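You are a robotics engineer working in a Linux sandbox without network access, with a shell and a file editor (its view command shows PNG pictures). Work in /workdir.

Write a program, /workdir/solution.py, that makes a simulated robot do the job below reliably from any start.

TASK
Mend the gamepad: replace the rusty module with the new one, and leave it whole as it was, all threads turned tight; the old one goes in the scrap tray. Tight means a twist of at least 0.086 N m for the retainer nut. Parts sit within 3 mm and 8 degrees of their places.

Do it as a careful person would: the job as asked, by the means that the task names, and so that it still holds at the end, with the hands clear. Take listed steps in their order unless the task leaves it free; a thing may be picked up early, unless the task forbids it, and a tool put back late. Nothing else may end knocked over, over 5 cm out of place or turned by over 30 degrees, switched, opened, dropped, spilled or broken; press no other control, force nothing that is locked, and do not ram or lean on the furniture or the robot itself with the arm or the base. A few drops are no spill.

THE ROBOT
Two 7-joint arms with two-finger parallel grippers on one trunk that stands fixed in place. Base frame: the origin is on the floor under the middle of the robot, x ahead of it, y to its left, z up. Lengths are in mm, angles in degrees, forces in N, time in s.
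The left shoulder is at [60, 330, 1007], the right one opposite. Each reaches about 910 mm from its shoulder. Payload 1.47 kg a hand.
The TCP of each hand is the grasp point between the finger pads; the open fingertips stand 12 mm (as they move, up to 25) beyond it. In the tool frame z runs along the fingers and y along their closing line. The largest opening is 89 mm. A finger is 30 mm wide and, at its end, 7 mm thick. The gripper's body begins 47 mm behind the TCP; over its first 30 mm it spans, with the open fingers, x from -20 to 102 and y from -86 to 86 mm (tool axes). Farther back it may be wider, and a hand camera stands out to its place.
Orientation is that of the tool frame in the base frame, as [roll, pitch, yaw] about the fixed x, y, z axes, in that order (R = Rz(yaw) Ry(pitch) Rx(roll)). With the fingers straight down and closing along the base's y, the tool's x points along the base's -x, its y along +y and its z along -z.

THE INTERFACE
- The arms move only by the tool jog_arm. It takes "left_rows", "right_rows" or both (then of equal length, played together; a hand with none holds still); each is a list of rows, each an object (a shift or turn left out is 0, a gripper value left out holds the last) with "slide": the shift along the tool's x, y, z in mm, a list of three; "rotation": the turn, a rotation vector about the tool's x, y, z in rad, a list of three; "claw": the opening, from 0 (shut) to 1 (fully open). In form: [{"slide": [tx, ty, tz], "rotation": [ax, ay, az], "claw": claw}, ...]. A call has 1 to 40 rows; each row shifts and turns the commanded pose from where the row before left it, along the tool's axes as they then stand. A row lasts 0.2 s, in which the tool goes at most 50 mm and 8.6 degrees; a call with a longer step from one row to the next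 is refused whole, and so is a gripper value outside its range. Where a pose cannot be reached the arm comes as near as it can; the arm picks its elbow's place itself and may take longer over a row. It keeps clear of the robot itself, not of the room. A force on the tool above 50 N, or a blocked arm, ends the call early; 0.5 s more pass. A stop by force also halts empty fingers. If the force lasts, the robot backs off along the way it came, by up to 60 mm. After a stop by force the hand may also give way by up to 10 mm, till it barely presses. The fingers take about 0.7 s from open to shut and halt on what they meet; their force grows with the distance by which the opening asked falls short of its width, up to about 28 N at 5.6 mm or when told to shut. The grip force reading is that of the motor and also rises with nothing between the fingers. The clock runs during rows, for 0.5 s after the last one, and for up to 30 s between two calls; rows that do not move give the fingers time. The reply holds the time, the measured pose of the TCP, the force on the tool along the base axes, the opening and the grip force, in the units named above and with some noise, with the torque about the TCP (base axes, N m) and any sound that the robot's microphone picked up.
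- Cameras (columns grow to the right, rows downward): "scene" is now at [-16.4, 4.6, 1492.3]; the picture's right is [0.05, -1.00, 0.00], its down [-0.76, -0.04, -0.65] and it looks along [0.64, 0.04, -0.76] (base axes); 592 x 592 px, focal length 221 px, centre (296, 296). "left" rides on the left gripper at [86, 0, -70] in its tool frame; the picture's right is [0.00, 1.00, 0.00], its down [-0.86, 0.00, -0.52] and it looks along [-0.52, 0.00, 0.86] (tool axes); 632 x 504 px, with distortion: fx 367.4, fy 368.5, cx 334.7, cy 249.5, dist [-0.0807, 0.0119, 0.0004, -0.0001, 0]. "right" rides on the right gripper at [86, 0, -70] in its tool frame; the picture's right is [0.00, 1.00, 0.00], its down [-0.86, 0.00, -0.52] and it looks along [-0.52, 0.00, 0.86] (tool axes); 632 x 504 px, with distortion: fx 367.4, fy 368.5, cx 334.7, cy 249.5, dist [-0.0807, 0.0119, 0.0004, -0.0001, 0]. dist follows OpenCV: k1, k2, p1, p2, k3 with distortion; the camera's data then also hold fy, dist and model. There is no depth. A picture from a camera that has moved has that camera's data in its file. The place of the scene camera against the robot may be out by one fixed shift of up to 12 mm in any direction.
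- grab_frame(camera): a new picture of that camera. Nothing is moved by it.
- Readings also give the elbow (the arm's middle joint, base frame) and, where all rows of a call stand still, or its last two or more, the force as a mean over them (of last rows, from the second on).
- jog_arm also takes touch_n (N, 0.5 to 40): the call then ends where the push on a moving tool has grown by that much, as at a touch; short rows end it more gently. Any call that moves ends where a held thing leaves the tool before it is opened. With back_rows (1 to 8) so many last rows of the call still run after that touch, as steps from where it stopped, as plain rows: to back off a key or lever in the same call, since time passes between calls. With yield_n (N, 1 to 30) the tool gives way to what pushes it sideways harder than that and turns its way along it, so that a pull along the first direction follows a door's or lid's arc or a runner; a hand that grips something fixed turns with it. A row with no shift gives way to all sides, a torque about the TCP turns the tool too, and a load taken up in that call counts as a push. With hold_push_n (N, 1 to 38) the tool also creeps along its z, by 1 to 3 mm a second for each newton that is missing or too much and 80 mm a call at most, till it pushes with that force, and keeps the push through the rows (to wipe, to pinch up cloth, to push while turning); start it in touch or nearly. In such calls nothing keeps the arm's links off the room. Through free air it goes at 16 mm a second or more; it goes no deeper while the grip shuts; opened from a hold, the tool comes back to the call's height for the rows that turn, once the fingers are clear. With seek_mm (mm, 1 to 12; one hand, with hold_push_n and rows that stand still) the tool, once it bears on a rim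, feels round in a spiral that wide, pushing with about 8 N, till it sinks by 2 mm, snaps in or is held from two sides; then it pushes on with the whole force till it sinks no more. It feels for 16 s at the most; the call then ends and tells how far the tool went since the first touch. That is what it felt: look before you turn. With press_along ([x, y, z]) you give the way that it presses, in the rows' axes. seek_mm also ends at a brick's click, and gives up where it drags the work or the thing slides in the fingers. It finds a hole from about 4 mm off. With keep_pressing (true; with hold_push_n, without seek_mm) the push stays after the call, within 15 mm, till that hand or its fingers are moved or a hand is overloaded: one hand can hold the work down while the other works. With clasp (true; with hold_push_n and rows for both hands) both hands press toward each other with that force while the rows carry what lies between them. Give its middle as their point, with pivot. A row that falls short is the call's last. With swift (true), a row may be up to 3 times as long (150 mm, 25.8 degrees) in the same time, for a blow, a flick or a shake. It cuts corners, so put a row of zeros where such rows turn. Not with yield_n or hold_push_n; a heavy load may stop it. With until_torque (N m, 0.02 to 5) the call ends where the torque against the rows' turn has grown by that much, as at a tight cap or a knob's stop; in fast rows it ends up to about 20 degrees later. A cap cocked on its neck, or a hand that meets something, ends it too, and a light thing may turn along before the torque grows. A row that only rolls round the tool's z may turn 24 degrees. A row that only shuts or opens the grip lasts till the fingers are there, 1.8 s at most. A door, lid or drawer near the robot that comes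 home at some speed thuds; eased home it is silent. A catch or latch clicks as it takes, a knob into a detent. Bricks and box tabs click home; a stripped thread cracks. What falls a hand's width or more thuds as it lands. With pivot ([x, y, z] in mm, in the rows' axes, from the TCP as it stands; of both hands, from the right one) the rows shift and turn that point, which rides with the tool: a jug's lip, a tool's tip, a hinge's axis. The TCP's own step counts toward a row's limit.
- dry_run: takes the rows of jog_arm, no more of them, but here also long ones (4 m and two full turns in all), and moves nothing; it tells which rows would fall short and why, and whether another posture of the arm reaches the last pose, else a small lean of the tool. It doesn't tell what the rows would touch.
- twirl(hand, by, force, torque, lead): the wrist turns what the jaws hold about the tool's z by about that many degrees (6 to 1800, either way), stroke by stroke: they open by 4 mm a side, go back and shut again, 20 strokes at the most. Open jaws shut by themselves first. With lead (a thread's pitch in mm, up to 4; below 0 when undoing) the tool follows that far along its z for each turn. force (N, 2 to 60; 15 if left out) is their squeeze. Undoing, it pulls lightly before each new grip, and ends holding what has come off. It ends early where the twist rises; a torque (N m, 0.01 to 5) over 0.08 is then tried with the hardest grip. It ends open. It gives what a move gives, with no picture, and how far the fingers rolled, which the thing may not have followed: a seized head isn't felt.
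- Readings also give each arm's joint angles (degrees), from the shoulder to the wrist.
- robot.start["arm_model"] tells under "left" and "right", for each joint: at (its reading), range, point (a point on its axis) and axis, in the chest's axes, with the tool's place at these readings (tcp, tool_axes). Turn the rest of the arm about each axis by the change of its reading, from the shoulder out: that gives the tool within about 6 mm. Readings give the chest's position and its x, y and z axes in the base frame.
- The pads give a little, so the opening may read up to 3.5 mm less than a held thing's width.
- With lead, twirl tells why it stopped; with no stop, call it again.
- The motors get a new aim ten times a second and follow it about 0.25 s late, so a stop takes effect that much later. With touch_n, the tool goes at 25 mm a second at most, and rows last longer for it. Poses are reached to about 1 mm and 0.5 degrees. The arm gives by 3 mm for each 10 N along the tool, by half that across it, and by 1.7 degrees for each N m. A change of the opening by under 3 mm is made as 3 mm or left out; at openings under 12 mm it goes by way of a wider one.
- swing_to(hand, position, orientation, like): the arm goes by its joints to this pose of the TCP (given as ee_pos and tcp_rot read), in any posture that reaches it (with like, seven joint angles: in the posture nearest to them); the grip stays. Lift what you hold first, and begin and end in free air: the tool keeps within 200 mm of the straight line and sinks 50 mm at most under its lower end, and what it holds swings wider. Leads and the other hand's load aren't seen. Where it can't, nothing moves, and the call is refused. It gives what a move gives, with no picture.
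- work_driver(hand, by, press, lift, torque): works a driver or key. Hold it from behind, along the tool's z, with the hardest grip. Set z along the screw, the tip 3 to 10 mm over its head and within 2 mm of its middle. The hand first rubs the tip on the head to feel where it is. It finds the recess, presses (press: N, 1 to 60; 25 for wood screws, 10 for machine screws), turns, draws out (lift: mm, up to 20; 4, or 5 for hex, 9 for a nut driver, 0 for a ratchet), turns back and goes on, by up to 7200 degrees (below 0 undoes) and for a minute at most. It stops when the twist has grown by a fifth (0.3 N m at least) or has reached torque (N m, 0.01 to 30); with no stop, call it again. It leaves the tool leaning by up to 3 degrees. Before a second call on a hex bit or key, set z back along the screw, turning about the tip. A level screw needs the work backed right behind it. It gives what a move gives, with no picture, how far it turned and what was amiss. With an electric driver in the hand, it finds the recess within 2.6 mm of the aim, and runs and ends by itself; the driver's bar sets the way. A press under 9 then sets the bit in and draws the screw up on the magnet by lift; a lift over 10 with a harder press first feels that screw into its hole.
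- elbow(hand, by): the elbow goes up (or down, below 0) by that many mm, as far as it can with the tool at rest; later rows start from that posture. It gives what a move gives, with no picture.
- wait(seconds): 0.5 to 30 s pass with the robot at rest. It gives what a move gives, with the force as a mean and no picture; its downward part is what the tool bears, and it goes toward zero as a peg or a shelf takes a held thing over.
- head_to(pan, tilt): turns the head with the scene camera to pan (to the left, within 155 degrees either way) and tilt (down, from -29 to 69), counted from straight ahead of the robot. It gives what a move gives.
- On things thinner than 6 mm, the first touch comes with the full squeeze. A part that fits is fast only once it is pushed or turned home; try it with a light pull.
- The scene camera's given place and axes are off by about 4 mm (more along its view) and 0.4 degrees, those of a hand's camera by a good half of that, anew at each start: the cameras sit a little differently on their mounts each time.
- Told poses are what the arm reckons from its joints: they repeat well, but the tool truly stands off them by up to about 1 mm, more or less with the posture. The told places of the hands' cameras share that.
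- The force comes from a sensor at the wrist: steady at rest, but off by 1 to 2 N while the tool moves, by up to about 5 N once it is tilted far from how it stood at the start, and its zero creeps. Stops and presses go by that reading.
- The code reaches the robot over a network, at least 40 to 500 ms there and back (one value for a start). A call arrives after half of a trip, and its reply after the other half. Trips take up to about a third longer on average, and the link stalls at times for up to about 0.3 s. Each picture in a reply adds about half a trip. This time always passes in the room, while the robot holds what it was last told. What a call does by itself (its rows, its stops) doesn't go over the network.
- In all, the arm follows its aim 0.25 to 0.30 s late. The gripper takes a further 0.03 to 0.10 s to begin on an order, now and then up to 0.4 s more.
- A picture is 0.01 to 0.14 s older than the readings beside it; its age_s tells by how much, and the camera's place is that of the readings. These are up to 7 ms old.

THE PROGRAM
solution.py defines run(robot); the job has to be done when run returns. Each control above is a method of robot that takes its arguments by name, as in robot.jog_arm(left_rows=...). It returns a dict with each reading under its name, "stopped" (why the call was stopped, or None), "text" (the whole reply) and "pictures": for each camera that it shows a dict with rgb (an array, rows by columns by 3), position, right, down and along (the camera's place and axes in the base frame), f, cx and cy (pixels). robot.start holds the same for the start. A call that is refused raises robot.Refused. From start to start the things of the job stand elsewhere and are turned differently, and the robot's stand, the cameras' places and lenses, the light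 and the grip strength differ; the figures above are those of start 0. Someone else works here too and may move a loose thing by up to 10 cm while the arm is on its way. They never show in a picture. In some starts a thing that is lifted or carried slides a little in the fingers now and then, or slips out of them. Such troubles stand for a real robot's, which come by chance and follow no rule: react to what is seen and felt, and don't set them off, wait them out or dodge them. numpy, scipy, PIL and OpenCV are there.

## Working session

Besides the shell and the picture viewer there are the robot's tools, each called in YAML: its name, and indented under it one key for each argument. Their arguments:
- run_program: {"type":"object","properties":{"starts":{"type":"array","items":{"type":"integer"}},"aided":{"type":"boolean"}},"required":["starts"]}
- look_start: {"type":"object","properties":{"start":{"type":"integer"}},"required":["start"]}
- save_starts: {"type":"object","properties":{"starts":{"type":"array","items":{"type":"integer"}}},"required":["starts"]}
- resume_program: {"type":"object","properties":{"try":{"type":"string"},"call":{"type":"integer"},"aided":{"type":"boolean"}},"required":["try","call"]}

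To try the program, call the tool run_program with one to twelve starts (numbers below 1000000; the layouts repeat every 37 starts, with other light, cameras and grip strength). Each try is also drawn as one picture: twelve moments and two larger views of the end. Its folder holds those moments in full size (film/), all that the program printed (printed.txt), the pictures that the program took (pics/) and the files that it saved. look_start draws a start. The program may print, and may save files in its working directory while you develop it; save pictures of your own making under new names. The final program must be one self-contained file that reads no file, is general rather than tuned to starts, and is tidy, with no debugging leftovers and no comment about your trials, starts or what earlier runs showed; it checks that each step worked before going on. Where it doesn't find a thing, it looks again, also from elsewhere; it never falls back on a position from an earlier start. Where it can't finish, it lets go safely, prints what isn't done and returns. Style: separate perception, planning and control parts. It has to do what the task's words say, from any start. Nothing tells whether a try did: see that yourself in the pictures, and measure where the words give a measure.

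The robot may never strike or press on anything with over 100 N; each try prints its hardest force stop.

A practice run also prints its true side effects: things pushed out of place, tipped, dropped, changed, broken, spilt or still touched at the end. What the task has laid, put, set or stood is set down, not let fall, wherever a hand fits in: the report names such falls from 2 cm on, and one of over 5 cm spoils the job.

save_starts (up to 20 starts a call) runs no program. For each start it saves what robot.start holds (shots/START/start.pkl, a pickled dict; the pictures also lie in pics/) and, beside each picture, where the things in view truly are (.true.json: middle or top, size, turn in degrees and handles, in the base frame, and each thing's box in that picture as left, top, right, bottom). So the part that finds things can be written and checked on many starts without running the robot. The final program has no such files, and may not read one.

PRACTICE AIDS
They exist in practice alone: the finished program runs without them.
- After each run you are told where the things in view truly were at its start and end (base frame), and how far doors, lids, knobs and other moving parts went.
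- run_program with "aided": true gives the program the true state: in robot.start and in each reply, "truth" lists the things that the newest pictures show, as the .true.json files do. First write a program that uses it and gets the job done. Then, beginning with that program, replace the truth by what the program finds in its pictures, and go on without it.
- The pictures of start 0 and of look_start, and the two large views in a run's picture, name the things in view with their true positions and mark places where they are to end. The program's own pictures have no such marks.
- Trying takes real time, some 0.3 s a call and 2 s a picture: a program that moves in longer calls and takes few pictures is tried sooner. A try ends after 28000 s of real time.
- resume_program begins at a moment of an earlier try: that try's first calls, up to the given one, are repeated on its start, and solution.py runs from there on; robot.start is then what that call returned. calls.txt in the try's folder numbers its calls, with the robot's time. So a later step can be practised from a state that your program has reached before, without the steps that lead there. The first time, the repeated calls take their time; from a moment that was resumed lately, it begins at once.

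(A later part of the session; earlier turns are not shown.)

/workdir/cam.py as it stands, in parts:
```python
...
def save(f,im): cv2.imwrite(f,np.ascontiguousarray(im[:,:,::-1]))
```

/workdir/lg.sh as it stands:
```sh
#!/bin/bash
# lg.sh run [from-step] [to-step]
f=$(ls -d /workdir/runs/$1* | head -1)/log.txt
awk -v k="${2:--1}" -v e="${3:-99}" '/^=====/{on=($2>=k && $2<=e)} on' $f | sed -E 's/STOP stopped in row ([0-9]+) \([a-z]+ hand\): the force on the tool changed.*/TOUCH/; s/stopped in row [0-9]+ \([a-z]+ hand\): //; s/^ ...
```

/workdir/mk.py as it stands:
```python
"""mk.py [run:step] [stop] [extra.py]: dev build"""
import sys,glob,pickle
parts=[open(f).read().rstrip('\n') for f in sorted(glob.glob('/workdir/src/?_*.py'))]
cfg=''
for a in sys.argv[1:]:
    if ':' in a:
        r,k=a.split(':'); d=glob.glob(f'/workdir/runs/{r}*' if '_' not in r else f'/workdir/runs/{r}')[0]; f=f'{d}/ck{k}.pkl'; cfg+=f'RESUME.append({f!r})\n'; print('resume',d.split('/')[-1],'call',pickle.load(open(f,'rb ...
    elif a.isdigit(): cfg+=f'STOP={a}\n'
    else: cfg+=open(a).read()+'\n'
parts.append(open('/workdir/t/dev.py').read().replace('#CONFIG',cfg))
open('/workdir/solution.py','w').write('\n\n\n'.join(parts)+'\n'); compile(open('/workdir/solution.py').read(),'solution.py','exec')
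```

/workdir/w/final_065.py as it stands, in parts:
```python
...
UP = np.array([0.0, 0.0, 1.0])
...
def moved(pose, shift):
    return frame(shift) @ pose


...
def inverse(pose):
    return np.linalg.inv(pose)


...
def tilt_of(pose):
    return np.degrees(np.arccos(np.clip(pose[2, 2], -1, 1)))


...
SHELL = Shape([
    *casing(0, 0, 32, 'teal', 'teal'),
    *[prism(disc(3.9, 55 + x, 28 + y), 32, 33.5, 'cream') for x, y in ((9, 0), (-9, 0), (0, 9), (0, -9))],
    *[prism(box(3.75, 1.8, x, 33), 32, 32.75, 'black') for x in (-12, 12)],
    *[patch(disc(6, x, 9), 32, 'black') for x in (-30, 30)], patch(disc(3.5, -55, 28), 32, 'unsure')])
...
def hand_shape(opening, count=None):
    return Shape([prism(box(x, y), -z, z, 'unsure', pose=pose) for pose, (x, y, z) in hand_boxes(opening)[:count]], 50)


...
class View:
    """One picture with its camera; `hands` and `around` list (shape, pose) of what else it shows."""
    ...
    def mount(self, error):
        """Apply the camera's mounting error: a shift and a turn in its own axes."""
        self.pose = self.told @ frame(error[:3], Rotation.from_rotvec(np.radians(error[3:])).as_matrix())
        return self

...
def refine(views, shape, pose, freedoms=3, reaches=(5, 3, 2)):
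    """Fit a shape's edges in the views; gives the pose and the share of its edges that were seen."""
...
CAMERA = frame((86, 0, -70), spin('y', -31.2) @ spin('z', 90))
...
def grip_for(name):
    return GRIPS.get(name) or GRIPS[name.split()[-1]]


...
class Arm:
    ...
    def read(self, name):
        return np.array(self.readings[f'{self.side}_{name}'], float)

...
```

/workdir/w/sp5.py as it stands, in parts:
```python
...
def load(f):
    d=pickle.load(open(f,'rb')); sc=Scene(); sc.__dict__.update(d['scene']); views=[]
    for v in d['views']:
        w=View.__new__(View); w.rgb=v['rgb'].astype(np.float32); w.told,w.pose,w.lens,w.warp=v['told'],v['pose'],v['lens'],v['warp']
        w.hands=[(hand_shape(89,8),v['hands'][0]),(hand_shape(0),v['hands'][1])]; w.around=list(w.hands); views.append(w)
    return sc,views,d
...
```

run_program:
  starts: [112,113,114,115,116,117,118,119,120,121,122,123]
  aided: false

```text
start 112: the program ran to its end; ended at 994 s after 565 calls; force stops 0; side effects: none; picture: runs/065_start112/film.png
truly, at the start (base frame, mm): gamepad body middle [626.0, -64.0, 766.0], turned -7.0 degrees; module middle [780.0, -112.0, 750.0], turned 16.0 degrees; top shell middle [626.0, -64.0, 770.0], turned -7.0 degrees; direction cross middle [574.0, -29.0, 791.0], turned -7.0 degrees; thumb cap middle [597.0, -51.0, 795.0], turned -7.0 degrees; thumb cap middle [657.0, -58.0, 795.0], turned -7.0 degrees; scrap tray top [566.0, 147.0, 744.0], turned -62.0 degrees; scrap tray middle [566.0, 147.0, 751.0], turned -62.0 degrees; leaflet middle [798.0, 197.0, 873.0], turned -45.0 degrees
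truly, at the end (base frame, mm): gamepad body middle [625.0, -64.0, 766.0], turned -7.0 degrees; top shell middle [625.0, -64.0, 770.0], turned -7.0 degrees; direction cross middle [574.0, -30.0, 791.0], turned -8.0 degrees; thumb cap middle [596.0, -52.0, 795.0], turned -8.0 degrees; thumb cap middle [656.0, -59.0, 795.0], turned -6.0 degrees; rusty module middle [566.0, 147.0, 764.0], turned 28.0 degrees; scrap tray top [567.0, 148.0, 744.0], turned -62.0 degrees
The gamepad is mended, and the rusty module lies in the scrap tray.

start 113: the program ran to its end; ended at 1064 s after 593 calls; force stops 0; side effects: none; picture: runs/065_start113/film.png
truly, at the start (base frame, mm): gamepad body middle [590.0, -235.0, 766.0], turned -76.0 degrees; module middle [657.0, -78.0, 750.0], turned 68.0 degrees; top shell middle [590.0, -235.0, 770.0], turned -76.0 degrees; direction cross middle [605.0, -175.0, 791.0], turned -76.0 degrees; thumb cap middle [592.0, -204.0, 795.0], turned -76.0 degrees; thumb cap middle [606.0, -262.0, 795.0], turned -76.0 degrees; scrap tray top [503.0, -31.0, 744.0], turned -85.0 degrees; scrap tray middle [503.0, -31.0, 751.0], turned -85.0 degrees; leaflet middle [692.0, 91.0, 873.0], turned -45.0 degrees
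truly, at the end (base frame, mm): gamepad body middle [591.0, -235.0, 766.0], turned -76.0 degrees; module middle [593.0, -204.0, 774.0], turned 104.0 degrees; top shell middle [591.0, -235.0, 770.0], turned -76.0 degrees; direction cross middle [605.0, -175.0, 791.0], turned -76.0 degrees; thumb cap middle [593.0, -204.0, 795.0], turned -105.0 degrees; thumb cap middle [607.0, -262.0, 795.0], turned -76.0 degrees; rusty module middle [503.0, -31.0, 764.0], turned 5.0 degrees; scrap tray top [503.0, -31.0, 744.0], turned -85.0 degrees
Mishap: the load slipped out of the fingers.
Mishap: the cross has slid in the fingers.
The gamepad is mended, and the rusty module lies in the scrap tray.

start 114: the program ran to its end; ended at 1050 s after 541 calls; force stops 0; side effects: none; picture: runs/065_start114/film.png
truly, at the start (base frame, mm): gamepad body middle [522.0, 7.0, 766.0], turned -59.0 degrees; module middle [839.0, -87.0, 750.0], turned -156.0 degrees; top shell middle [522.0, 7.0, 770.0], turned -59.0 degrees; direction cross middle [517.0, 68.0, 791.0], turned -59.0 degrees; thumb cap middle [514.0, 37.0, 795.0], turned -59.0 degrees; thumb cap middle [545.0, -14.0, 795.0], turned -59.0 degrees; scrap tray top [633.0, 81.0, 744.0], turned -51.0 degrees; scrap tray middle [633.0, 81.0, 751.0], turned -51.0 degrees; leaflet middle [763.0, 233.0, 873.0], turned -45.0 degrees
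truly, at the end (base frame, mm): gamepad body middle [523.0, 7.0, 766.0], turned -59.0 degrees; top shell middle [523.0, 7.0, 770.0], turned -59.0 degrees; direction cross middle [518.0, 69.0, 791.0], turned -60.0 degrees; thumb cap middle [515.0, 37.0, 795.0], turned -61.0 degrees; thumb cap middle [546.0, -14.0, 795.0], turned -58.0 degrees; rusty module middle [633.0, 81.0, 764.0], turned 40.0 degrees; scrap tray top [633.0, 81.0, 744.0], turned -51.0 degrees; leaflet middle [763.0, 233.0, 873.0], turned -45.0 degrees
The gamepad is mended, and the rusty module lies in the scrap tray.

start 115: the program ran to its end; ended at 1017 s after 526 calls; force stops 0; side effects: none; picture: runs/065_start115/film.png
truly, at the start (base frame, mm): gamepad body middle [699.0, -157.0, 766.0], turned -127.0 degrees; module middle [653.0, -87.0, 750.0], turned -131.0 degrees; top shell middle [699.0, -157.0, 770.0], turned -127.0 degrees; thumb cap middle [724.0, -139.0, 795.0], turned -127.0 degrees; thumb cap middle [688.0, -187.0, 795.0], turned -127.0 degrees; scrap tray top [570.0, -1.0, 744.0], turned 176.0 degrees; scrap tray middle [570.0, -1.0, 751.0], turned 176.0 degrees; leaflet middle [763.0, 162.0, 873.0], turned -45.0 degrees
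truly, at the end (base frame, mm): gamepad body middle [700.0, -156.0, 766.0], turned -127.0 degrees; module middle [725.0, -138.0, 774.0], turned 53.0 degrees; top shell middle [700.0, -156.0, 770.0], turned -127.0 degrees; thumb cap middle [725.0, -138.0, 795.0], turned -130.0 degrees; thumb cap middle [689.0, -186.0, 795.0], turned 113.0 degrees; rusty module middle [572.0, -1.0, 764.0], turned 84.0 degrees; scrap tray top [571.0, -1.0, 744.0], turned 176.0 degrees
The gamepad is mended, and the rusty module lies in the scrap tray.

start 116: the program ran to its end; ended at 917 s after 519 calls; force stops 0; side effects: none; picture: runs/065_start116/film.png
truly, at the start (base frame, mm): gamepad body middle [637.0, -144.0, 766.0], turned -70.0 degrees; module middle [492.0, 103.0, 750.0], turned 108.0 degrees; top shell middle [637.0, -144.0, 770.0], turned -70.0 degrees; direction cross middle [644.0, -83.0, 791.0], turned -70.0 degrees; thumb cap middle [635.0, -113.0, 795.0], turned -70.0 degrees; thumb cap middle [656.0, -169.0, 795.0], turned -70.0 degrees; scrap tray top [424.0, 19.0, 744.0], turned -34.0 degrees; scrap tray middle [424.0, 19.0, 751.0], turned -34.0 degrees; leaflet middle [692.0, 162.0, 873.0], turned -45.0 degrees
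truly, at the end (base frame, mm): gamepad body middle [636.0, -144.0, 766.0], turned -70.0 degrees; module middle [634.0, -113.0, 774.0], turned 110.0 degrees; top shell middle [636.0, -144.0, 770.0], turned -70.0 degrees; direction cross middle [644.0, -83.0, 791.0], turned -70.0 degrees; thumb cap middle [634.0, -113.0, 795.0], turned -74.0 degrees; thumb cap middle [655.0, -169.0, 795.0], turned -69.0 degrees; rusty module middle [424.0, 20.0, 764.0], turned 57.0 degrees; scrap tray top [424.0, 20.0, 744.0], turned -34.0 degrees; leaflet middle [692.0, 162.0, 873.0], turned -45.0 degrees
The gamepad is mended, and the rusty module lies in the scrap tray.

start 117: the program ran to its end; ended at 1049 s after 590 calls; force stops 0; side effects: none; picture: runs/065_start117/film.png
truly, at the start (base frame, mm): gamepad body middle [701.0, -125.0, 766.0], turned -5.0 degrees; module middle [839.0, -182.0, 750.0], turned 11.0 degrees; top shell middle [701.0, -125.0, 770.0], turned -5.0 degrees; direction cross middle [649.0, -92.0, 791.0], turned -5.0 degrees; thumb cap middle [672.0, -114.0, 795.0], turned -5.0 degrees; scrap tray top [538.0, 109.0, 744.0], turned 176.0 degrees; scrap tray middle [538.0, 109.0, 751.0], turned 176.0 degrees; leaflet middle [798.0, 197.0, 873.0], turned -45.0 degrees
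truly, at the end (base frame, mm): gamepad body middle [701.0, -125.0, 766.0], turned -5.0 degrees; top shell middle [701.0, -125.0, 770.0], turned -5.0 degrees; direction cross middle [648.0, -93.0, 791.0], turned -7.0 degrees; thumb cap middle [672.0, -114.0, 795.0], turned -12.0 degrees; rusty module middle [539.0, 108.0, 764.0], turned 86.0 degrees; scrap tray top [539.0, 110.0, 744.0], turned 176.0 degrees
Mishap: no grip suits the shell.
The gamepad is mended, and the rusty module lies in the scrap tray.

start 118: the program ran to its end; ended at 1104 s after 537 calls; force stops 0; side effects: none; picture: runs/065_start118/film.png
truly, at the start (base frame, mm): gamepad body middle [664.0, -160.0, 766.0], turned -99.0 degrees; module middle [738.0, -16.0, 750.0], turned 170.0 degrees; top shell middle [664.0, -160.0, 770.0], turned -99.0 degrees; thumb cap middle [678.0, -132.0, 795.0], turned -99.0 degrees; thumb cap middle [668.0, -191.0, 795.0], turned -99.0 degrees; scrap tray top [579.0, -1.0, 744.0], turned -76.0 degrees; scrap tray middle [579.0, -1.0, 751.0], turned -76.0 degrees; leaflet middle [763.0, 162.0, 873.0], turned -45.0 degrees
truly, at the end (base frame, mm): gamepad body middle [664.0, -160.0, 766.0], turned -99.0 degrees; module middle [678.0, -131.0, 774.0], turned 81.0 degrees; top shell middle [664.0, -160.0, 770.0], turned -99.0 degrees; thumb cap middle [678.0, -131.0, 795.0], turned -101.0 degrees; thumb cap middle [668.0, -191.0, 795.0], turned 172.0 degrees; rusty module middle [579.0, -1.0, 764.0], turned 14.0 degrees; scrap tray top [580.0, -1.0, 744.0], turned -76.0 degrees
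The gamepad is mended, and the rusty module lies in the scrap tray.

start 119: the program ran to its end; ended at 995 s after 547 calls; force stops 0; side effects: none; picture: runs/065_start119/film.png
truly, at the start (base frame, mm): gamepad body middle [640.0, -158.0, 766.0], turned -18.0 degrees; module middle [739.0, -266.0, 750.0], turned 50.0 degrees; top shell middle [640.0, -158.0, 770.0], turned -18.0 degrees; direction cross middle [596.0, -115.0, 791.0], turned -18.0 degrees; thumb cap middle [614.0, -140.0, 795.0], turned -18.0 degrees; thumb cap middle [671.0, -159.0, 795.0], turned -18.0 degrees; scrap tray top [467.0, 23.0, 744.0], turned 57.0 degrees; scrap tray middle [467.0, 23.0, 751.0], turned 57.0 degrees; leaflet middle [727.0, 127.0, 873.0], turned -45.0 degrees
truly, at the end (base frame, mm): gamepad body middle [641.0, -159.0, 766.0], turned -18.0 degrees; module middle [615.0, -141.0, 774.0], turned 162.0 degrees; top shell middle [641.0, -159.0, 770.0], turned -18.0 degrees; direction cross middle [597.0, -115.0, 791.0], turned -19.0 degrees; thumb cap middle [615.0, -141.0, 795.0], turned -19.0 degrees; thumb cap middle [672.0, -160.0, 795.0], turned -17.0 degrees; rusty module middle [467.0, 23.0, 764.0], turned 147.0 degrees; scrap tray top [467.0, 23.0, 744.0], turned 57.0 degrees
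The gamepad is mended, and the rusty module lies in the scrap tray.

start 120: the program ran to its end; ended at 1010 s after 522 calls; force stops 0; side effects: none; picture: runs/065_start120/film.png
truly, at the start (base frame, mm): gamepad body middle [607.0, -133.0, 766.0], turned -103.0 degrees; module middle [605.0, 30.0, 750.0], turned 26.0 degrees; top shell middle [607.0, -133.0, 770.0], turned -103.0 degrees; direction cross middle [646.0, -86.0, 791.0], turned -103.0 degrees; thumb cap middle [622.0, -106.0, 795.0], turned -103.0 degrees; thumb cap middle [609.0, -164.0, 795.0], turned -103.0 degrees; scrap tray top [491.0, 61.0, 744.0], turned -64.0 degrees; scrap tray middle [491.0, 61.0, 751.0], turned -64.0 degrees; leaflet middle [692.0, 162.0, 873.0], turned -45.0 degrees
truly, at the end (base frame, mm): gamepad body middle [656.0, -143.0, 766.0], turned -102.0 degrees; module middle [671.0, -116.0, 774.0], turned 78.0 degrees; top shell middle [616.0, -130.0, 776.0], turned -102.0 degrees; direction cross middle [740.0, -322.0, 745.0], turned -103.0 degrees; thumb cap middle [652.0, -307.0, 748.0], turned -103.0 degrees; thumb cap middle [692.0, -330.0, 748.0], turned -82.0 degrees; rusty module middle [490.0, 59.0, 764.0], turned 26.0 degrees; scrap tray top [491.0, 61.0, 744.0], turned -64.0 degrees; leaflet middle [692.0, 162.0, 873.0], turned -45.0 degrees
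Mishap: the right hand did not get to its goal: out of reach.
Mishap: the shell is caught.
Mishap: the hand met something on its way to the shell.
Mishap: the hand met something on its way to the shell.
Mishap: the hand met something on its way to the shell.
Mishap: the hand met something on its way to the shell.
Giving up: it went wrong again and again. Not done: fit the shell; fit the cross; fit the right cap; fit the left cap; put the pad back.

start 121: the program ran to its end; ended at 958 s after 538 calls; force stops 0; side effects: none; picture: runs/065_start121/film.png
truly, at the start (base frame, mm): gamepad body middle [630.0, -106.0, 766.0], turned -5.0 degrees; module middle [560.0, 99.0, 750.0], turned 72.0 degrees; top shell middle [630.0, -106.0, 770.0], turned -5.0 degrees; direction cross middle [578.0, -73.0, 791.0], turned -5.0 degrees; thumb cap middle [601.0, -94.0, 795.0], turned -5.0 degrees; thumb cap middle [661.0, -100.0, 795.0], turned -5.0 degrees; scrap tray top [445.0, 91.0, 744.0], turned -51.0 degrees; scrap tray middle [445.0, 91.0, 751.0], turned -51.0 degrees; leaflet middle [692.0, 162.0, 873.0], turned -45.0 degrees
truly, at the end (base frame, mm): gamepad body middle [630.0, -106.0, 766.0], turned -5.0 degrees; module middle [601.0, -95.0, 774.0], turned 175.0 degrees; top shell middle [630.0, -106.0, 770.0], turned -5.0 degrees; direction cross middle [578.0, -73.0, 791.0], turned -7.0 degrees; thumb cap middle [601.0, -95.0, 795.0], turned -6.0 degrees; thumb cap middle [661.0, -100.0, 795.0], turned -4.0 degrees; rusty module middle [445.0, 90.0, 764.0], turned 39.0 degrees; scrap tray top [445.0, 91.0, 744.0], turned -51.0 degrees; leaflet middle [692.0, 162.0, 873.0], turned -45.0 degrees
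The gamepad is mended, and the rusty module lies in the scrap tray.

start 122: the program ran to its end; ended at 1162 s after 581 calls; force stops 0; side effects: none; picture: runs/065_start122/film.png
truly, at the start (base frame, mm): gamepad body middle [599.0, -63.0, 766.0], turned -87.0 degrees; module middle [877.0, -203.0, 750.0], turned 70.0 degrees; top shell middle [599.0, -63.0, 770.0], turned -87.0 degrees; direction cross middle [623.0, -6.0, 791.0], turned -87.0 degrees; thumb cap middle [606.0, -32.0, 795.0], turned -87.0 degrees; thumb cap middle [610.0, -92.0, 795.0], turned -87.0 degrees; scrap tray top [538.0, 158.0, 744.0], turned -56.0 degrees; scrap tray middle [538.0, 158.0, 751.0], turned -56.0 degrees; leaflet middle [727.0, 197.0, 873.0], turned -45.0 degrees
truly, at the end (base frame, mm): gamepad body middle [599.0, -62.0, 766.0], turned -87.0 degrees; top shell middle [599.0, -62.0, 770.0], turned -87.0 degrees; direction cross middle [623.0, -5.0, 791.0], turned -87.0 degrees; thumb cap middle [606.0, -31.0, 795.0], turned -88.0 degrees; thumb cap middle [609.0, -91.0, 795.0], turned -84.0 degrees; rusty module middle [539.0, 157.0, 764.0], turned 124.0 degrees; scrap tray top [538.0, 158.0, 744.0], turned -56.0 degrees; leaflet middle [727.0, 197.0, 873.0], turned -45.0 degrees
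Mishap: the load slipped out of the fingers.
The gamepad is mended, and the rusty module lies in the scrap tray.

start 123: the program ran to its end; ended at 1067 s after 570 calls; force stops 0; side effects: none; picture: runs/065_start123/film.png
truly, at the start (base frame, mm): gamepad body middle [654.0, -77.0, 766.0], turned -76.0 degrees; module middle [818.0, -212.0, 750.0], turned 157.0 degrees; top shell middle [654.0, -77.0, 770.0], turned -76.0 degrees; direction cross middle [668.0, -17.0, 791.0], turned -76.0 degrees; thumb cap middle [655.0, -46.0, 795.0], turned -76.0 degrees; thumb cap middle [670.0, -104.0, 795.0], turned -76.0 degrees; scrap tray top [478.0, 108.0, 744.0], turned -70.0 degrees; scrap tray middle [478.0, 108.0, 751.0], turned -70.0 degrees; leaflet middle [727.0, 197.0, 873.0], turned -45.0 degrees
truly, at the end (base frame, mm): gamepad body middle [654.0, -78.0, 766.0], turned -77.0 degrees; module middle [656.0, -46.0, 774.0], turned 104.0 degrees; top shell middle [654.0, -78.0, 770.0], turned -77.0 degrees; thumb cap middle [656.0, -46.0, 795.0], turned -85.0 degrees; thumb cap middle [669.0, -105.0, 795.0], turned -76.0 degrees; rusty module middle [477.0, 108.0, 764.0], turned 19.0 degrees; scrap tray top [478.0, 108.0, 744.0], turned -70.0 degrees; leaflet middle [727.0, 197.0, 873.0], turned -45.0 degrees
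Mishap: the load slipped out of the fingers.
The gamepad is mended, and the rusty module lies in the scrap tray.
```

```bash
cd /workdir && cat > w/seq.py <<'EOF'
import sys,glob,json
from PIL import Image,ImageDraw
d=sys.argv[1]; fs=sorted(glob.glob(f'/workdir/runs/{d}/pics/*right.png'))
if len(sys.argv)==2:
    calls=[l.split()[:2] for l in open(f'/workdir/runs/{d}/calls.txt') if 'grab_frame' in l]
    print(len(fs),len(calls))
    print(*[f"{k}:c{calls[k-(len(fs)-len(calls))][0]}{[round(x) for x in json.load(open(f[:-4]+'.json'))['position']]}".replace(' ','') for k,f in enumerate(fs) if 38<k<75])
else:
    ks=list(map(int,sys.argv[2:])); W,H=316,252
    im=Image.new('RGB',(4*W,H*((len(ks)+3)//4)))
    for n,k in enumerate(ks):
        p=Image.open(fs[k]).convert('RGB').resize((W,H)); ImageDraw.Draw(p).text((4,4),str(k),fill='yellow'); im.paste(p,(n%4*W,n//4*H))
    im.save('/workdir/v/seq.png')
EOF
python3 w/seq.py 065_start120
```

```text
82 81
39:c244[506,-217,890] 40:c250[568,95,914] 41:c255[567,96,896] 42:c257[688,-210,890] 43:c262[606,-193,905] 44:c268[605,-194,938] 45:c281[593,-252,938] 46:c294[553,-185,885] 47:c299[600,-222,914] 48:c310[440,-154,887] 49:c315[601,-222,918] 50:c323[540,-101,920] 51:c428[758,-173,923] 52:c433[536,-78,937] 53:c441[553,-71,948] 54:c443[557,-68,947] 55:c445[636,-51,1037] 56:c447[694,-106,947] 57:c449[682,-184,947] 58:c451[611,-220,1038] 59:c454[586,-82,937] 60:c461[565,-71,948] 61:c463[644,-56,1038] 62:c465[561,-65,947] 63:c467[637,-48,1038] 64:c469[696,-102,947] 65:c471[686,-180,948] 66:c473[615,-217,1037] 67:c476[586,-81,938] 68:c483[603,-76,947] 69:c486[560,-66,947] 70:c488[638,-48,1038] 71:c490[697,-101,946] 72:c492[686,-180,948] 73:c494[615,-217,1038] 74:c497[587,-81,938]
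```

```bash
cd /workdir && python3 w/seq.py 065_start120 50 51 52 53 55 57 59 60 61 64 67 68; sed -n '426,442p' runs/065_start120/calls.txt | tr '\n' ';'
```

```text
426 826.0 s jog_arm;427 829.5 s jog_arm;428 829.7 s grab_frame;429 832.7 s jog_arm;430 834.5 s jog_arm;431 835.9 s jog_arm;432 839.0 s jog_arm;433 839.1 s grab_frame;434 842.5 s jog_arm;435 843.4 s jog_arm;436 846.6 s jog_arm;437 849.8 s jog_arm;438 850.9 s jog_arm;439 853.0 s jog_arm;440 855.3 s jog_arm;441 855.5 s grab_frame;442 857.0 s jog_arm;
```

View /workdir/v/seq.png

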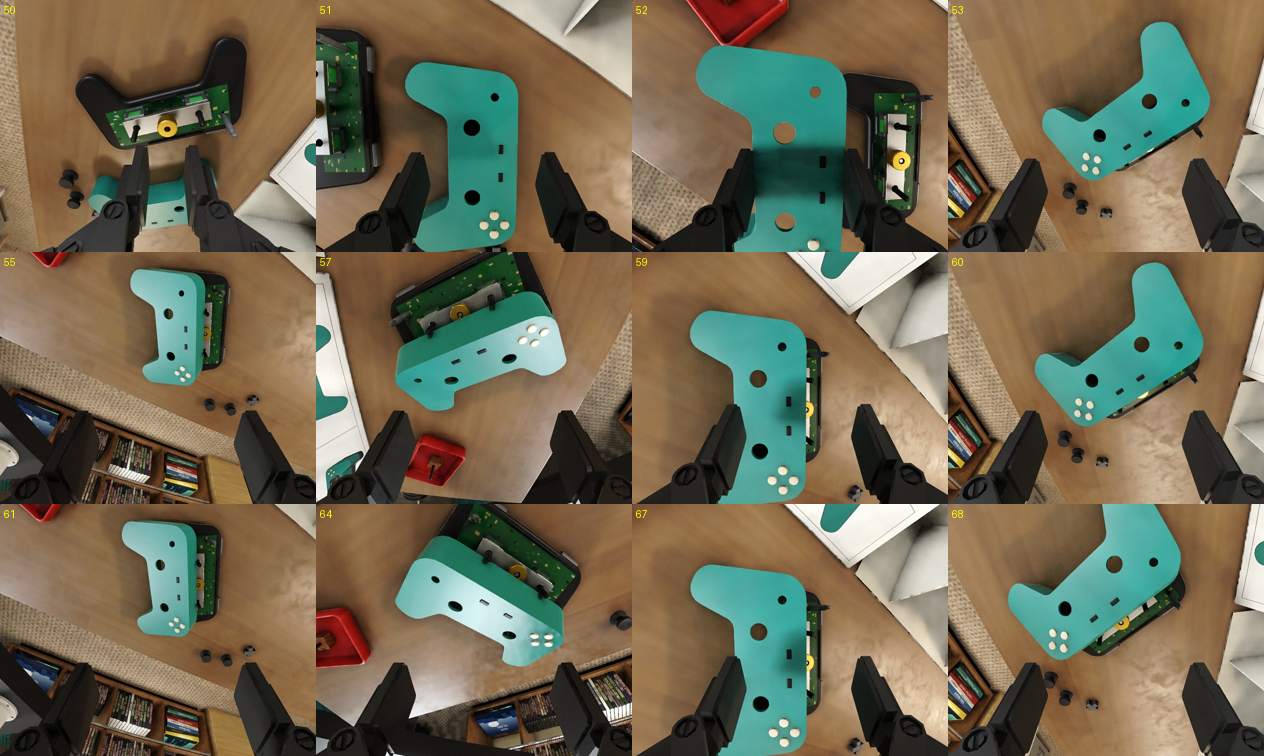

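```bash
cd /workdir && python3 mk.py 16
```

```text
(no output)
```

run_program:
  starts: [120]
  aided: true

```text
start 120: the program ran to its end; ended at 876 s after 447 calls; force stops 0; side effects: none; picture: runs/066_start120/film.png
truly, at the start (base frame, mm): gamepad body middle [607.0, -133.0, 766.0], turned -103.0 degrees; module middle [605.0, 30.0, 750.0], turned 26.0 degrees; top shell middle [607.0, -133.0, 770.0], turned -103.0 degrees; direction cross middle [646.0, -86.0, 791.0], turned -103.0 degrees; thumb cap middle [622.0, -106.0, 795.0], turned -103.0 degrees; thumb cap middle [609.0, -164.0, 795.0], turned -103.0 degrees; scrap tray top [491.0, 61.0, 744.0], turned -64.0 degrees; scrap tray middle [491.0, 61.0, 751.0], turned -64.0 degrees; leaflet middle [692.0, 162.0, 873.0], turned -45.0 degrees
truly, at the end (base frame, mm): gamepad body middle [607.0, -132.0, 766.0], turned -100.0 degrees; retainer bar middle [616.0, -134.0, 770.0], turned -101.0 degrees; module middle [621.0, -104.0, 774.0], turned 80.0 degrees; module middle [611.0, -164.0, 774.0], turned -99.0 degrees; top shell middle [607.0, -132.0, 770.0], turned -100.0 degrees; direction cross middle [741.0, -330.0, 745.0], turned -103.0 degrees; thumb cap middle [652.0, -306.0, 748.0], turned -104.0 degrees; thumb cap middle [692.0, -331.0, 748.0], turned -82.0 degrees; rusty module middle [490.0, 60.0, 764.0], turned 26.0 degrees; scrap tray top [491.0, 61.0, 744.0], turned -64.0 degrees; scrap tray middle [491.0, 61.0, 751.0], turned -64.0 degrees; leaflet middle [692.0, 162.0, 873.0], turned -45.0 degrees; leaflet middle [1002.0, -144.0, 873.0], turned 135.0 degrees
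done to step 16
```

```bash
cd /workdir && W=175 ./lg.sh 066 15 15 | grep -v '  spot ' | head -48
```

```text
===== 15 fit the shell call 417
418 go>order R [748.9 -224.9 820.7] F [0.0 -0.5 -1.0] Mz 0.01 w 71.8  q [3 50 -2 71 34 57 -94] el 1154
    see shell [ 732.  -220.2  738.8] -102.3 share 0.87 [-0.1 -1.4  0. ]
420 lower>order R [750.1 -226.6 771.1] F [-0.3 -0.5 -0.7] Mz -0.02 w 71.8  
421 settle>order R [749.1 -225.7 771.1] F [0.2 -0.7 -0.7] Mz 0.01 w 71.8  
422 grip>order R [749.4 -225.9 771.6] F [-0.4 -0.9 2.3] Mz 0.05 w 58.1  
      TRUE load shell off(tool) [ 1.7 -0.3  0. ] tilt 0 yaw -102.0 at [732.0 -219.0 767.0]
423 shift>order R [748.4 -226.0 782.3] F [0.0 -0.2 -1.3] Mz 0.0 w 58.1  
424 go>order R [526.3 -120.8 836.1] F [0.0 -0.6 -1.3] Mz -0.01 w 58.1  q [13 14 5 128 44 34 -98] el 1280
    see pad [ 607.1 -133.6  738.8] -99.9 share 0.83 [-0.1  0.3  0. ]
    see shell [ 509.3 -115.8  803.4] -100.4 share 0.59 [0.5 0.  0. ]
      TRUE load shell off(tool) [ 1.2 -1.9  0.4] tilt 0 yaw -100.0 at [607.0 -132.0 782.0]
426 go>order R [624.8 -138.2 797.9] F [0.1 -0.2 -1.2] Mz 0.0 w 58.1  
427 settle>order R [624.8 -138.3 798.1] F [-0.1 -0.3 -1.1] Mz -0.01 w 58.1  
428 settle>order R [623.2 -138.2 797.9] F [-0.2 -0.3 -1.2] Mz -0.01 w 58.1  
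429 settle>order R [624.3 -139.5 798.9] F [-0.4 -0.3 -1.2] Mz -0.03 w 58.1  
430 settle>order R [624.4 -138.4 798.0] F [-0.2 -0.4 -1.3] Mz -0.02 w 58.1  
431 lower>order R [624.9 -138.1 787.0] F [-0.2 -0.4 -0.3] Mz -0.03 w 58.1 TOUCH
  proud 1.40 [0.82 0.37]
432 grip>order R [623.7 -138.1 787.1] F [0.2 -0.5 -0.9] Mz 0.0 w 72.2  
433 go>order R [623.9 -137.7 836.6] F [0.1 -0.4 -0.6] Mz 0.01 w 72.2  
434 go>order R [616.9 -136.0 860.0] F [0.0 0.1 -0.7] Mz -0.01 w 0.0  q [52 36 -42 94 27 60 102] el 1219
435 raise_elbow>order R [616.7 -135.6 860.0] F [0.0 -0.3 -0.6] Mz -0.01 w 0.0  right hand out of reach approached as far as the arm can: row 1 q [33 30 -16 95 10 56 113] el 12
    see pad [ 607.3 -133.3  738.8] -99.6 share 0.67 [0.2 0.3 0. ]
437 lower>order R [616.2 -134.5 810.8] F [0.1 -0.3 -0.3] Mz -0.02 w 0.0 TOUCH
  thumb 1.09
438 <genexpr>>strain>shift>order R [616.5 -134.5 810.7] F [-2.0 -1.0 3.9] Mz -0.03 w 0.0  
439 <genexpr>>strain>shift>order R [616.5 -134.6 810.5] F [-3.7 -0.9 9.8] Mz -0.02 w 0.0  
440 <genexpr>>strain>shift>order R [616.3 -134.6 810.4] F [-2.0 -0.9 13.2] Mz -0.02 w 0.0  
441 <genexpr>>strain>shift>order R [616.3 -134.4 810.5] F [-3.4 -2.0 18.8] Mz -0.01 w 0.0  
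442 <genexpr>>strain>shift>order R [615.9 -134.9 809.6] F [-4.0 -1.7 21.7] Mz -0.02 w 0.0  heard: snap 
443 press>order R [615.6 -135.0 809.4] F [-7.9 -2.3 42.1] Mz -0.01 w 0.0  
  pressed -0.30
444 shift>order R [616.2 -135.0 809.7] F [-2.2 -1.0 16.4] Mz 0.0 w 0.0  
445 shift>order R [618.2 -134.1 816.4] F [-0.4 0.2 -0.5] Mz -0.02 w 0.0  
446 shift>order R [623.9 -131.7 836.1] F [0.0 -0.1 -0.7] Mz -0.02 w 0.0  
447 go>order R [623.5 -131.2 860.7] F [-0.3 -0.1 -0.8] Mz -0.02 w 0.0  
mount [ 0.66 -0.85  2.08 -0.14  0.13  0.06] top 738.80
```

```bash
cd /workdir && cat > solution.py <<'EOF'
def run(robot):
    print('\n'.join(l for l in robot.start['text'].split('\n') if not l.startswith(('left_','chest','head','truth')))[:900])
    r=robot.grab_frame(camera='right')
    print([(t['name'],t['centre'],t['yaw'],t['tilt']) for t in r.get('truth',[]) if 'centre' in t and ('shell' in t['name'] or 'body' in t['name'])])
    raise SystemExit
EOF
```

```text
(no output)
```

resume_program:
  try: "065_start120"
  call: 434
  aided: true

```text
start 120: the program ran to its end; ended at 843 s after 1 calls; force stops 0; side effects: gp shell is still touched; picture: runs/067_start120/film.png
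truly, at the start (base frame, mm): gamepad body middle [607.0, -133.0, 766.0], turned -103.0 degrees; module middle [605.0, 30.0, 750.0], turned 26.0 degrees; top shell middle [607.0, -133.0, 770.0], turned -103.0 degrees; direction cross middle [646.0, -86.0, 791.0], turned -103.0 degrees; thumb cap middle [622.0, -106.0, 795.0], turned -103.0 degrees; thumb cap middle [609.0, -164.0, 795.0], turned -103.0 degrees; scrap tray top [491.0, 61.0, 744.0], turned -64.0 degrees; scrap tray middle [491.0, 61.0, 751.0], turned -64.0 degrees; leaflet middle [692.0, 162.0, 873.0], turned -45.0 degrees
truly, at the end (base frame, mm): gamepad body middle [655.0, -143.0, 766.0], turned -102.0 degrees; retainer bar middle [664.0, -145.0, 770.0], turned -102.0 degrees; module middle [670.0, -116.0, 774.0], turned 78.0 degrees; module middle [658.0, -175.0, 774.0], turned -102.0 degrees; top shell middle [613.0, -134.0, 788.0], turned -102.0 degrees; direction cross middle [740.0, -322.0, 745.0], turned -103.0 degrees; thumb cap middle [652.0, -307.0, 748.0], turned -103.0 degrees; thumb cap middle [692.0, -330.0, 748.0], turned -82.0 degrees; rusty module middle [490.0, 59.0, 764.0], turned 26.0 degrees; scrap tray top [491.0, 61.0, 744.0], turned -64.0 degrees; scrap tray middle [491.0, 61.0, 751.0], turned -64.0 degrees; leaflet middle [692.0, 162.0, 873.0], turned -45.0 degrees; leaflet middle [1002.0, -144.0, 873.0], turned 135.0 degrees
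t: 842.5
right_ee_pos: [628.6, -139.9, 813.8]
right_tcp_rot: [177.9, -27.0, 80.5]
right_wrist_force: [-7.8, 0.8, 21.9]
right_moment: [-0.05, -0.45, -0.08]
right_width: 61.2
right_gripper_force: 27.9
right_joint angles: [-0.2, 30.6, 14.4, 108.1, 31.5, 34.0, -93.6]
right_elbow: [253.1, -317.1, 1233.1]
right joints allow a turn about the tool's z of: [280.0, -140.0]
[('gamepad body', [655.0, -143.0, 766.0], -102.0, 0), ('top shell', [613.0, -134.0, 788.0], -102.0, 13)]
```

```bash
cd /workdir && cp w/final_065.py solution.py && cat > w/s7.py <<'EOF'
import sys,glob,json,numpy as np,re,pickle
from PIL import Image
LOG=lambda *a:None
exec('\n\n'.join(open(f).read() for f in sorted(glob.glob('/workdir/src/?_*.py'))))
st=pickle.load(open('runs/066_start120/ck15.pkl','rb'))['scene']
ims=[]
for f in (sorted(glob.glob('runs/065_start120/pics/*right.png'))[52],sorted(glob.glob('runs/066_start120/pics/*right.png'))[-2]):
    j=json.load(open(f[:-4]+'.json')); j['rgb']=np.array(Image.open(f).convert('RGB')); ims.append(j['rgb'])
    v=View(j,(),st['gain']); hand=v.told@inverse(CAMERA); v.hands=[(hand_shape(58,8),hand)]; v.around=list(v.hands); v.mount(st['mount'])
    p=hand@inverse(grip_for('shell').pose); print(hand[:3,3].round(1),p[:3,3].round(1),refine([v],SHELL,p)[1])
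    for dz in (0,-5,-10,-15):
        q,s=refine([v],SHELL,moved(p,dz*UP),6,(12,8,5,3,2)); print('  ',dz,(q-p)[:3,3].round(1),round(tilt_of(q),1),round(s,2))
Image.fromarray(np.hstack(ims)).resize((948,378)).save('v/s7.png')
EOF
python3 w/s7.py
```

```text
[ 527.  -122.2  835.5] [ 509.9 -116.5  803.4] 0.17391304347826086
   0 [  1.1   0.7 -14.2] 2.0 0.81
   -5 [  1.1   0.7 -14.2] 2.0 0.79
   -10 [  1.1   0.7 -14.2] 2.0 0.79
   -15 [  1.1   0.8 -14.4] 2.2 0.8
[ 526.3 -120.8  836.6] [ 508.8 -115.6  804.7] 0.44565217391304346
   0 [ 0.6  0.2 -2.4] 0.5 0.76
   -5 [ 0.6  0.2 -2.4] 0.5 0.77
   -10 [ 0.6  0.2 -2.4] 0.5 0.76
   -15 [ 0.6  0.2 -2.4] 0.5 0.76
```

View /workdir/v/s7.png

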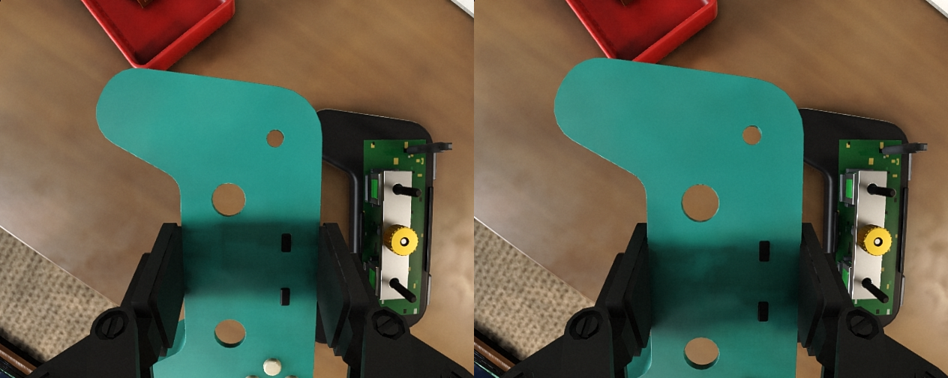

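```bash
cd /workdir && cat > w/s8.py <<'EOF'
import glob,re,sys,collections,numpy as np
S=collections.defaultdict(list)
for d in sorted(sum([glob.glob(f'runs/{a}*') for a in sys.argv[1:]],[])):
    try: L=open(d+'/log.txt').read().split('\n')
    except: continue
    step=-1
    for k,l in enumerate(L):
        m=re.match(r'===== (\d+)',l)
        if m: step=int(m[1]); continue
        m=re.match(r'\s+see (.*?) \[(.*?)\] \S+ share (\S+)',l)
        if m and step>=12 and m[1]!='pad' and float(m[2].split()[2])>785: S[m[1]].append(float(m[3]))
        m=re.match(r'\s+TRUE load (.*?) off\(tool\) \[(.*?)\] tilt (\d+)',l)
        if m and step!=3 and 6<np.linalg.norm(np.array(m[2].split(),float))<25 and m[1]!='pad' and not any('INJECT' in x or 'MISHAP' in x or 'GRIP' in x for x in L[k-8:k+3]): print(d[5:],step,m[1],m[2],m[3])
for k,v in S.items(): print(k,len(v),sorted(v)[:6],np.percentile(v,[25,50,100]))
EOF
python3 w/s8.py 04 05 06 | tail -40
```

```text
040_start16 8 nut -1.7  0.3 -6.2 0
040_start6 8 nut  1.8  0.7 -6.  0
040_start6 8 nut  0.6  1.3 -6.1 0
048_start16 8 nut  1.2  0.6 -5.9 0
048_start26 8 nut -0.6  0.  -7.2 0
048_start34 8 nut  0.5 -0.  -6.  1
048_start7 8 nut -0.1  1.6 -6.6 0
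050_start27 8 nut  0.2 -0.4 -6.4 0
050_start7 8 nut  0.7  1.2 -6.1 0
051_start1 8 nut -1.9  0.4 -6.1 0
051_start22 8 nut  1.8  0.5 -6.  1
051_start4 8 nut  0.6  0.1 -6.3 0
051_start4 15 shell -3.9 -0.8  5.6 3
051_start4 15 shell -3.3 -0.2  5.2 0
052_start26 15 shell -5.  -0.2  8.6 1
052_start6 8 nut  0.2  0.4 -6.  0
052_start6 8 nut  1.3  0.8 -7.5 1
057_start47 8 nut -1.  -0.1 -6.4 0
057_start54 7 shell -4.7 -0.6  9.6 1
057_start54 8 nut  0.6  0.5 -6.1 0
057_start54 8 nut  0.8  0.1 -7.9 0
062_start1024 8 nut -1.1 -0.3 -6.  0
062_start28 8 nut -0.   0.2 -6.3 0
062_start56 7 shell -3.7 -0.7  5.1 1
066_start120 8 nut  1.8  0.8 -5.9 0
new module 70 [0.29, 0.35, 0.44, 0.45, 0.45, 0.47] [0.6  0.64 0.72]
bar 65 [0.64, 0.72, 0.73, 0.79, 0.82, 0.82] [0.92 0.98 1.  ]
nut 64 [0.85, 0.87, 0.92, 0.92, 0.92, 0.92] [0.94 0.97 1.  ]
shell 65 [0.26, 0.36, 0.39, 0.4, 0.41, 0.52] [0.66 0.7  0.79]
cross 66 [0.37, 0.45, 0.51, 0.52, 0.54, 0.54] [0.61 0.69 0.92]
right cap 65 [0.45, 0.55, 0.65, 0.65, 0.66, 0.67] [0.7  0.73 0.97]
left cap 64 [0.64, 0.65, 0.65, 0.65, 0.65, 0.66] [0.7  0.73 0.99]
```

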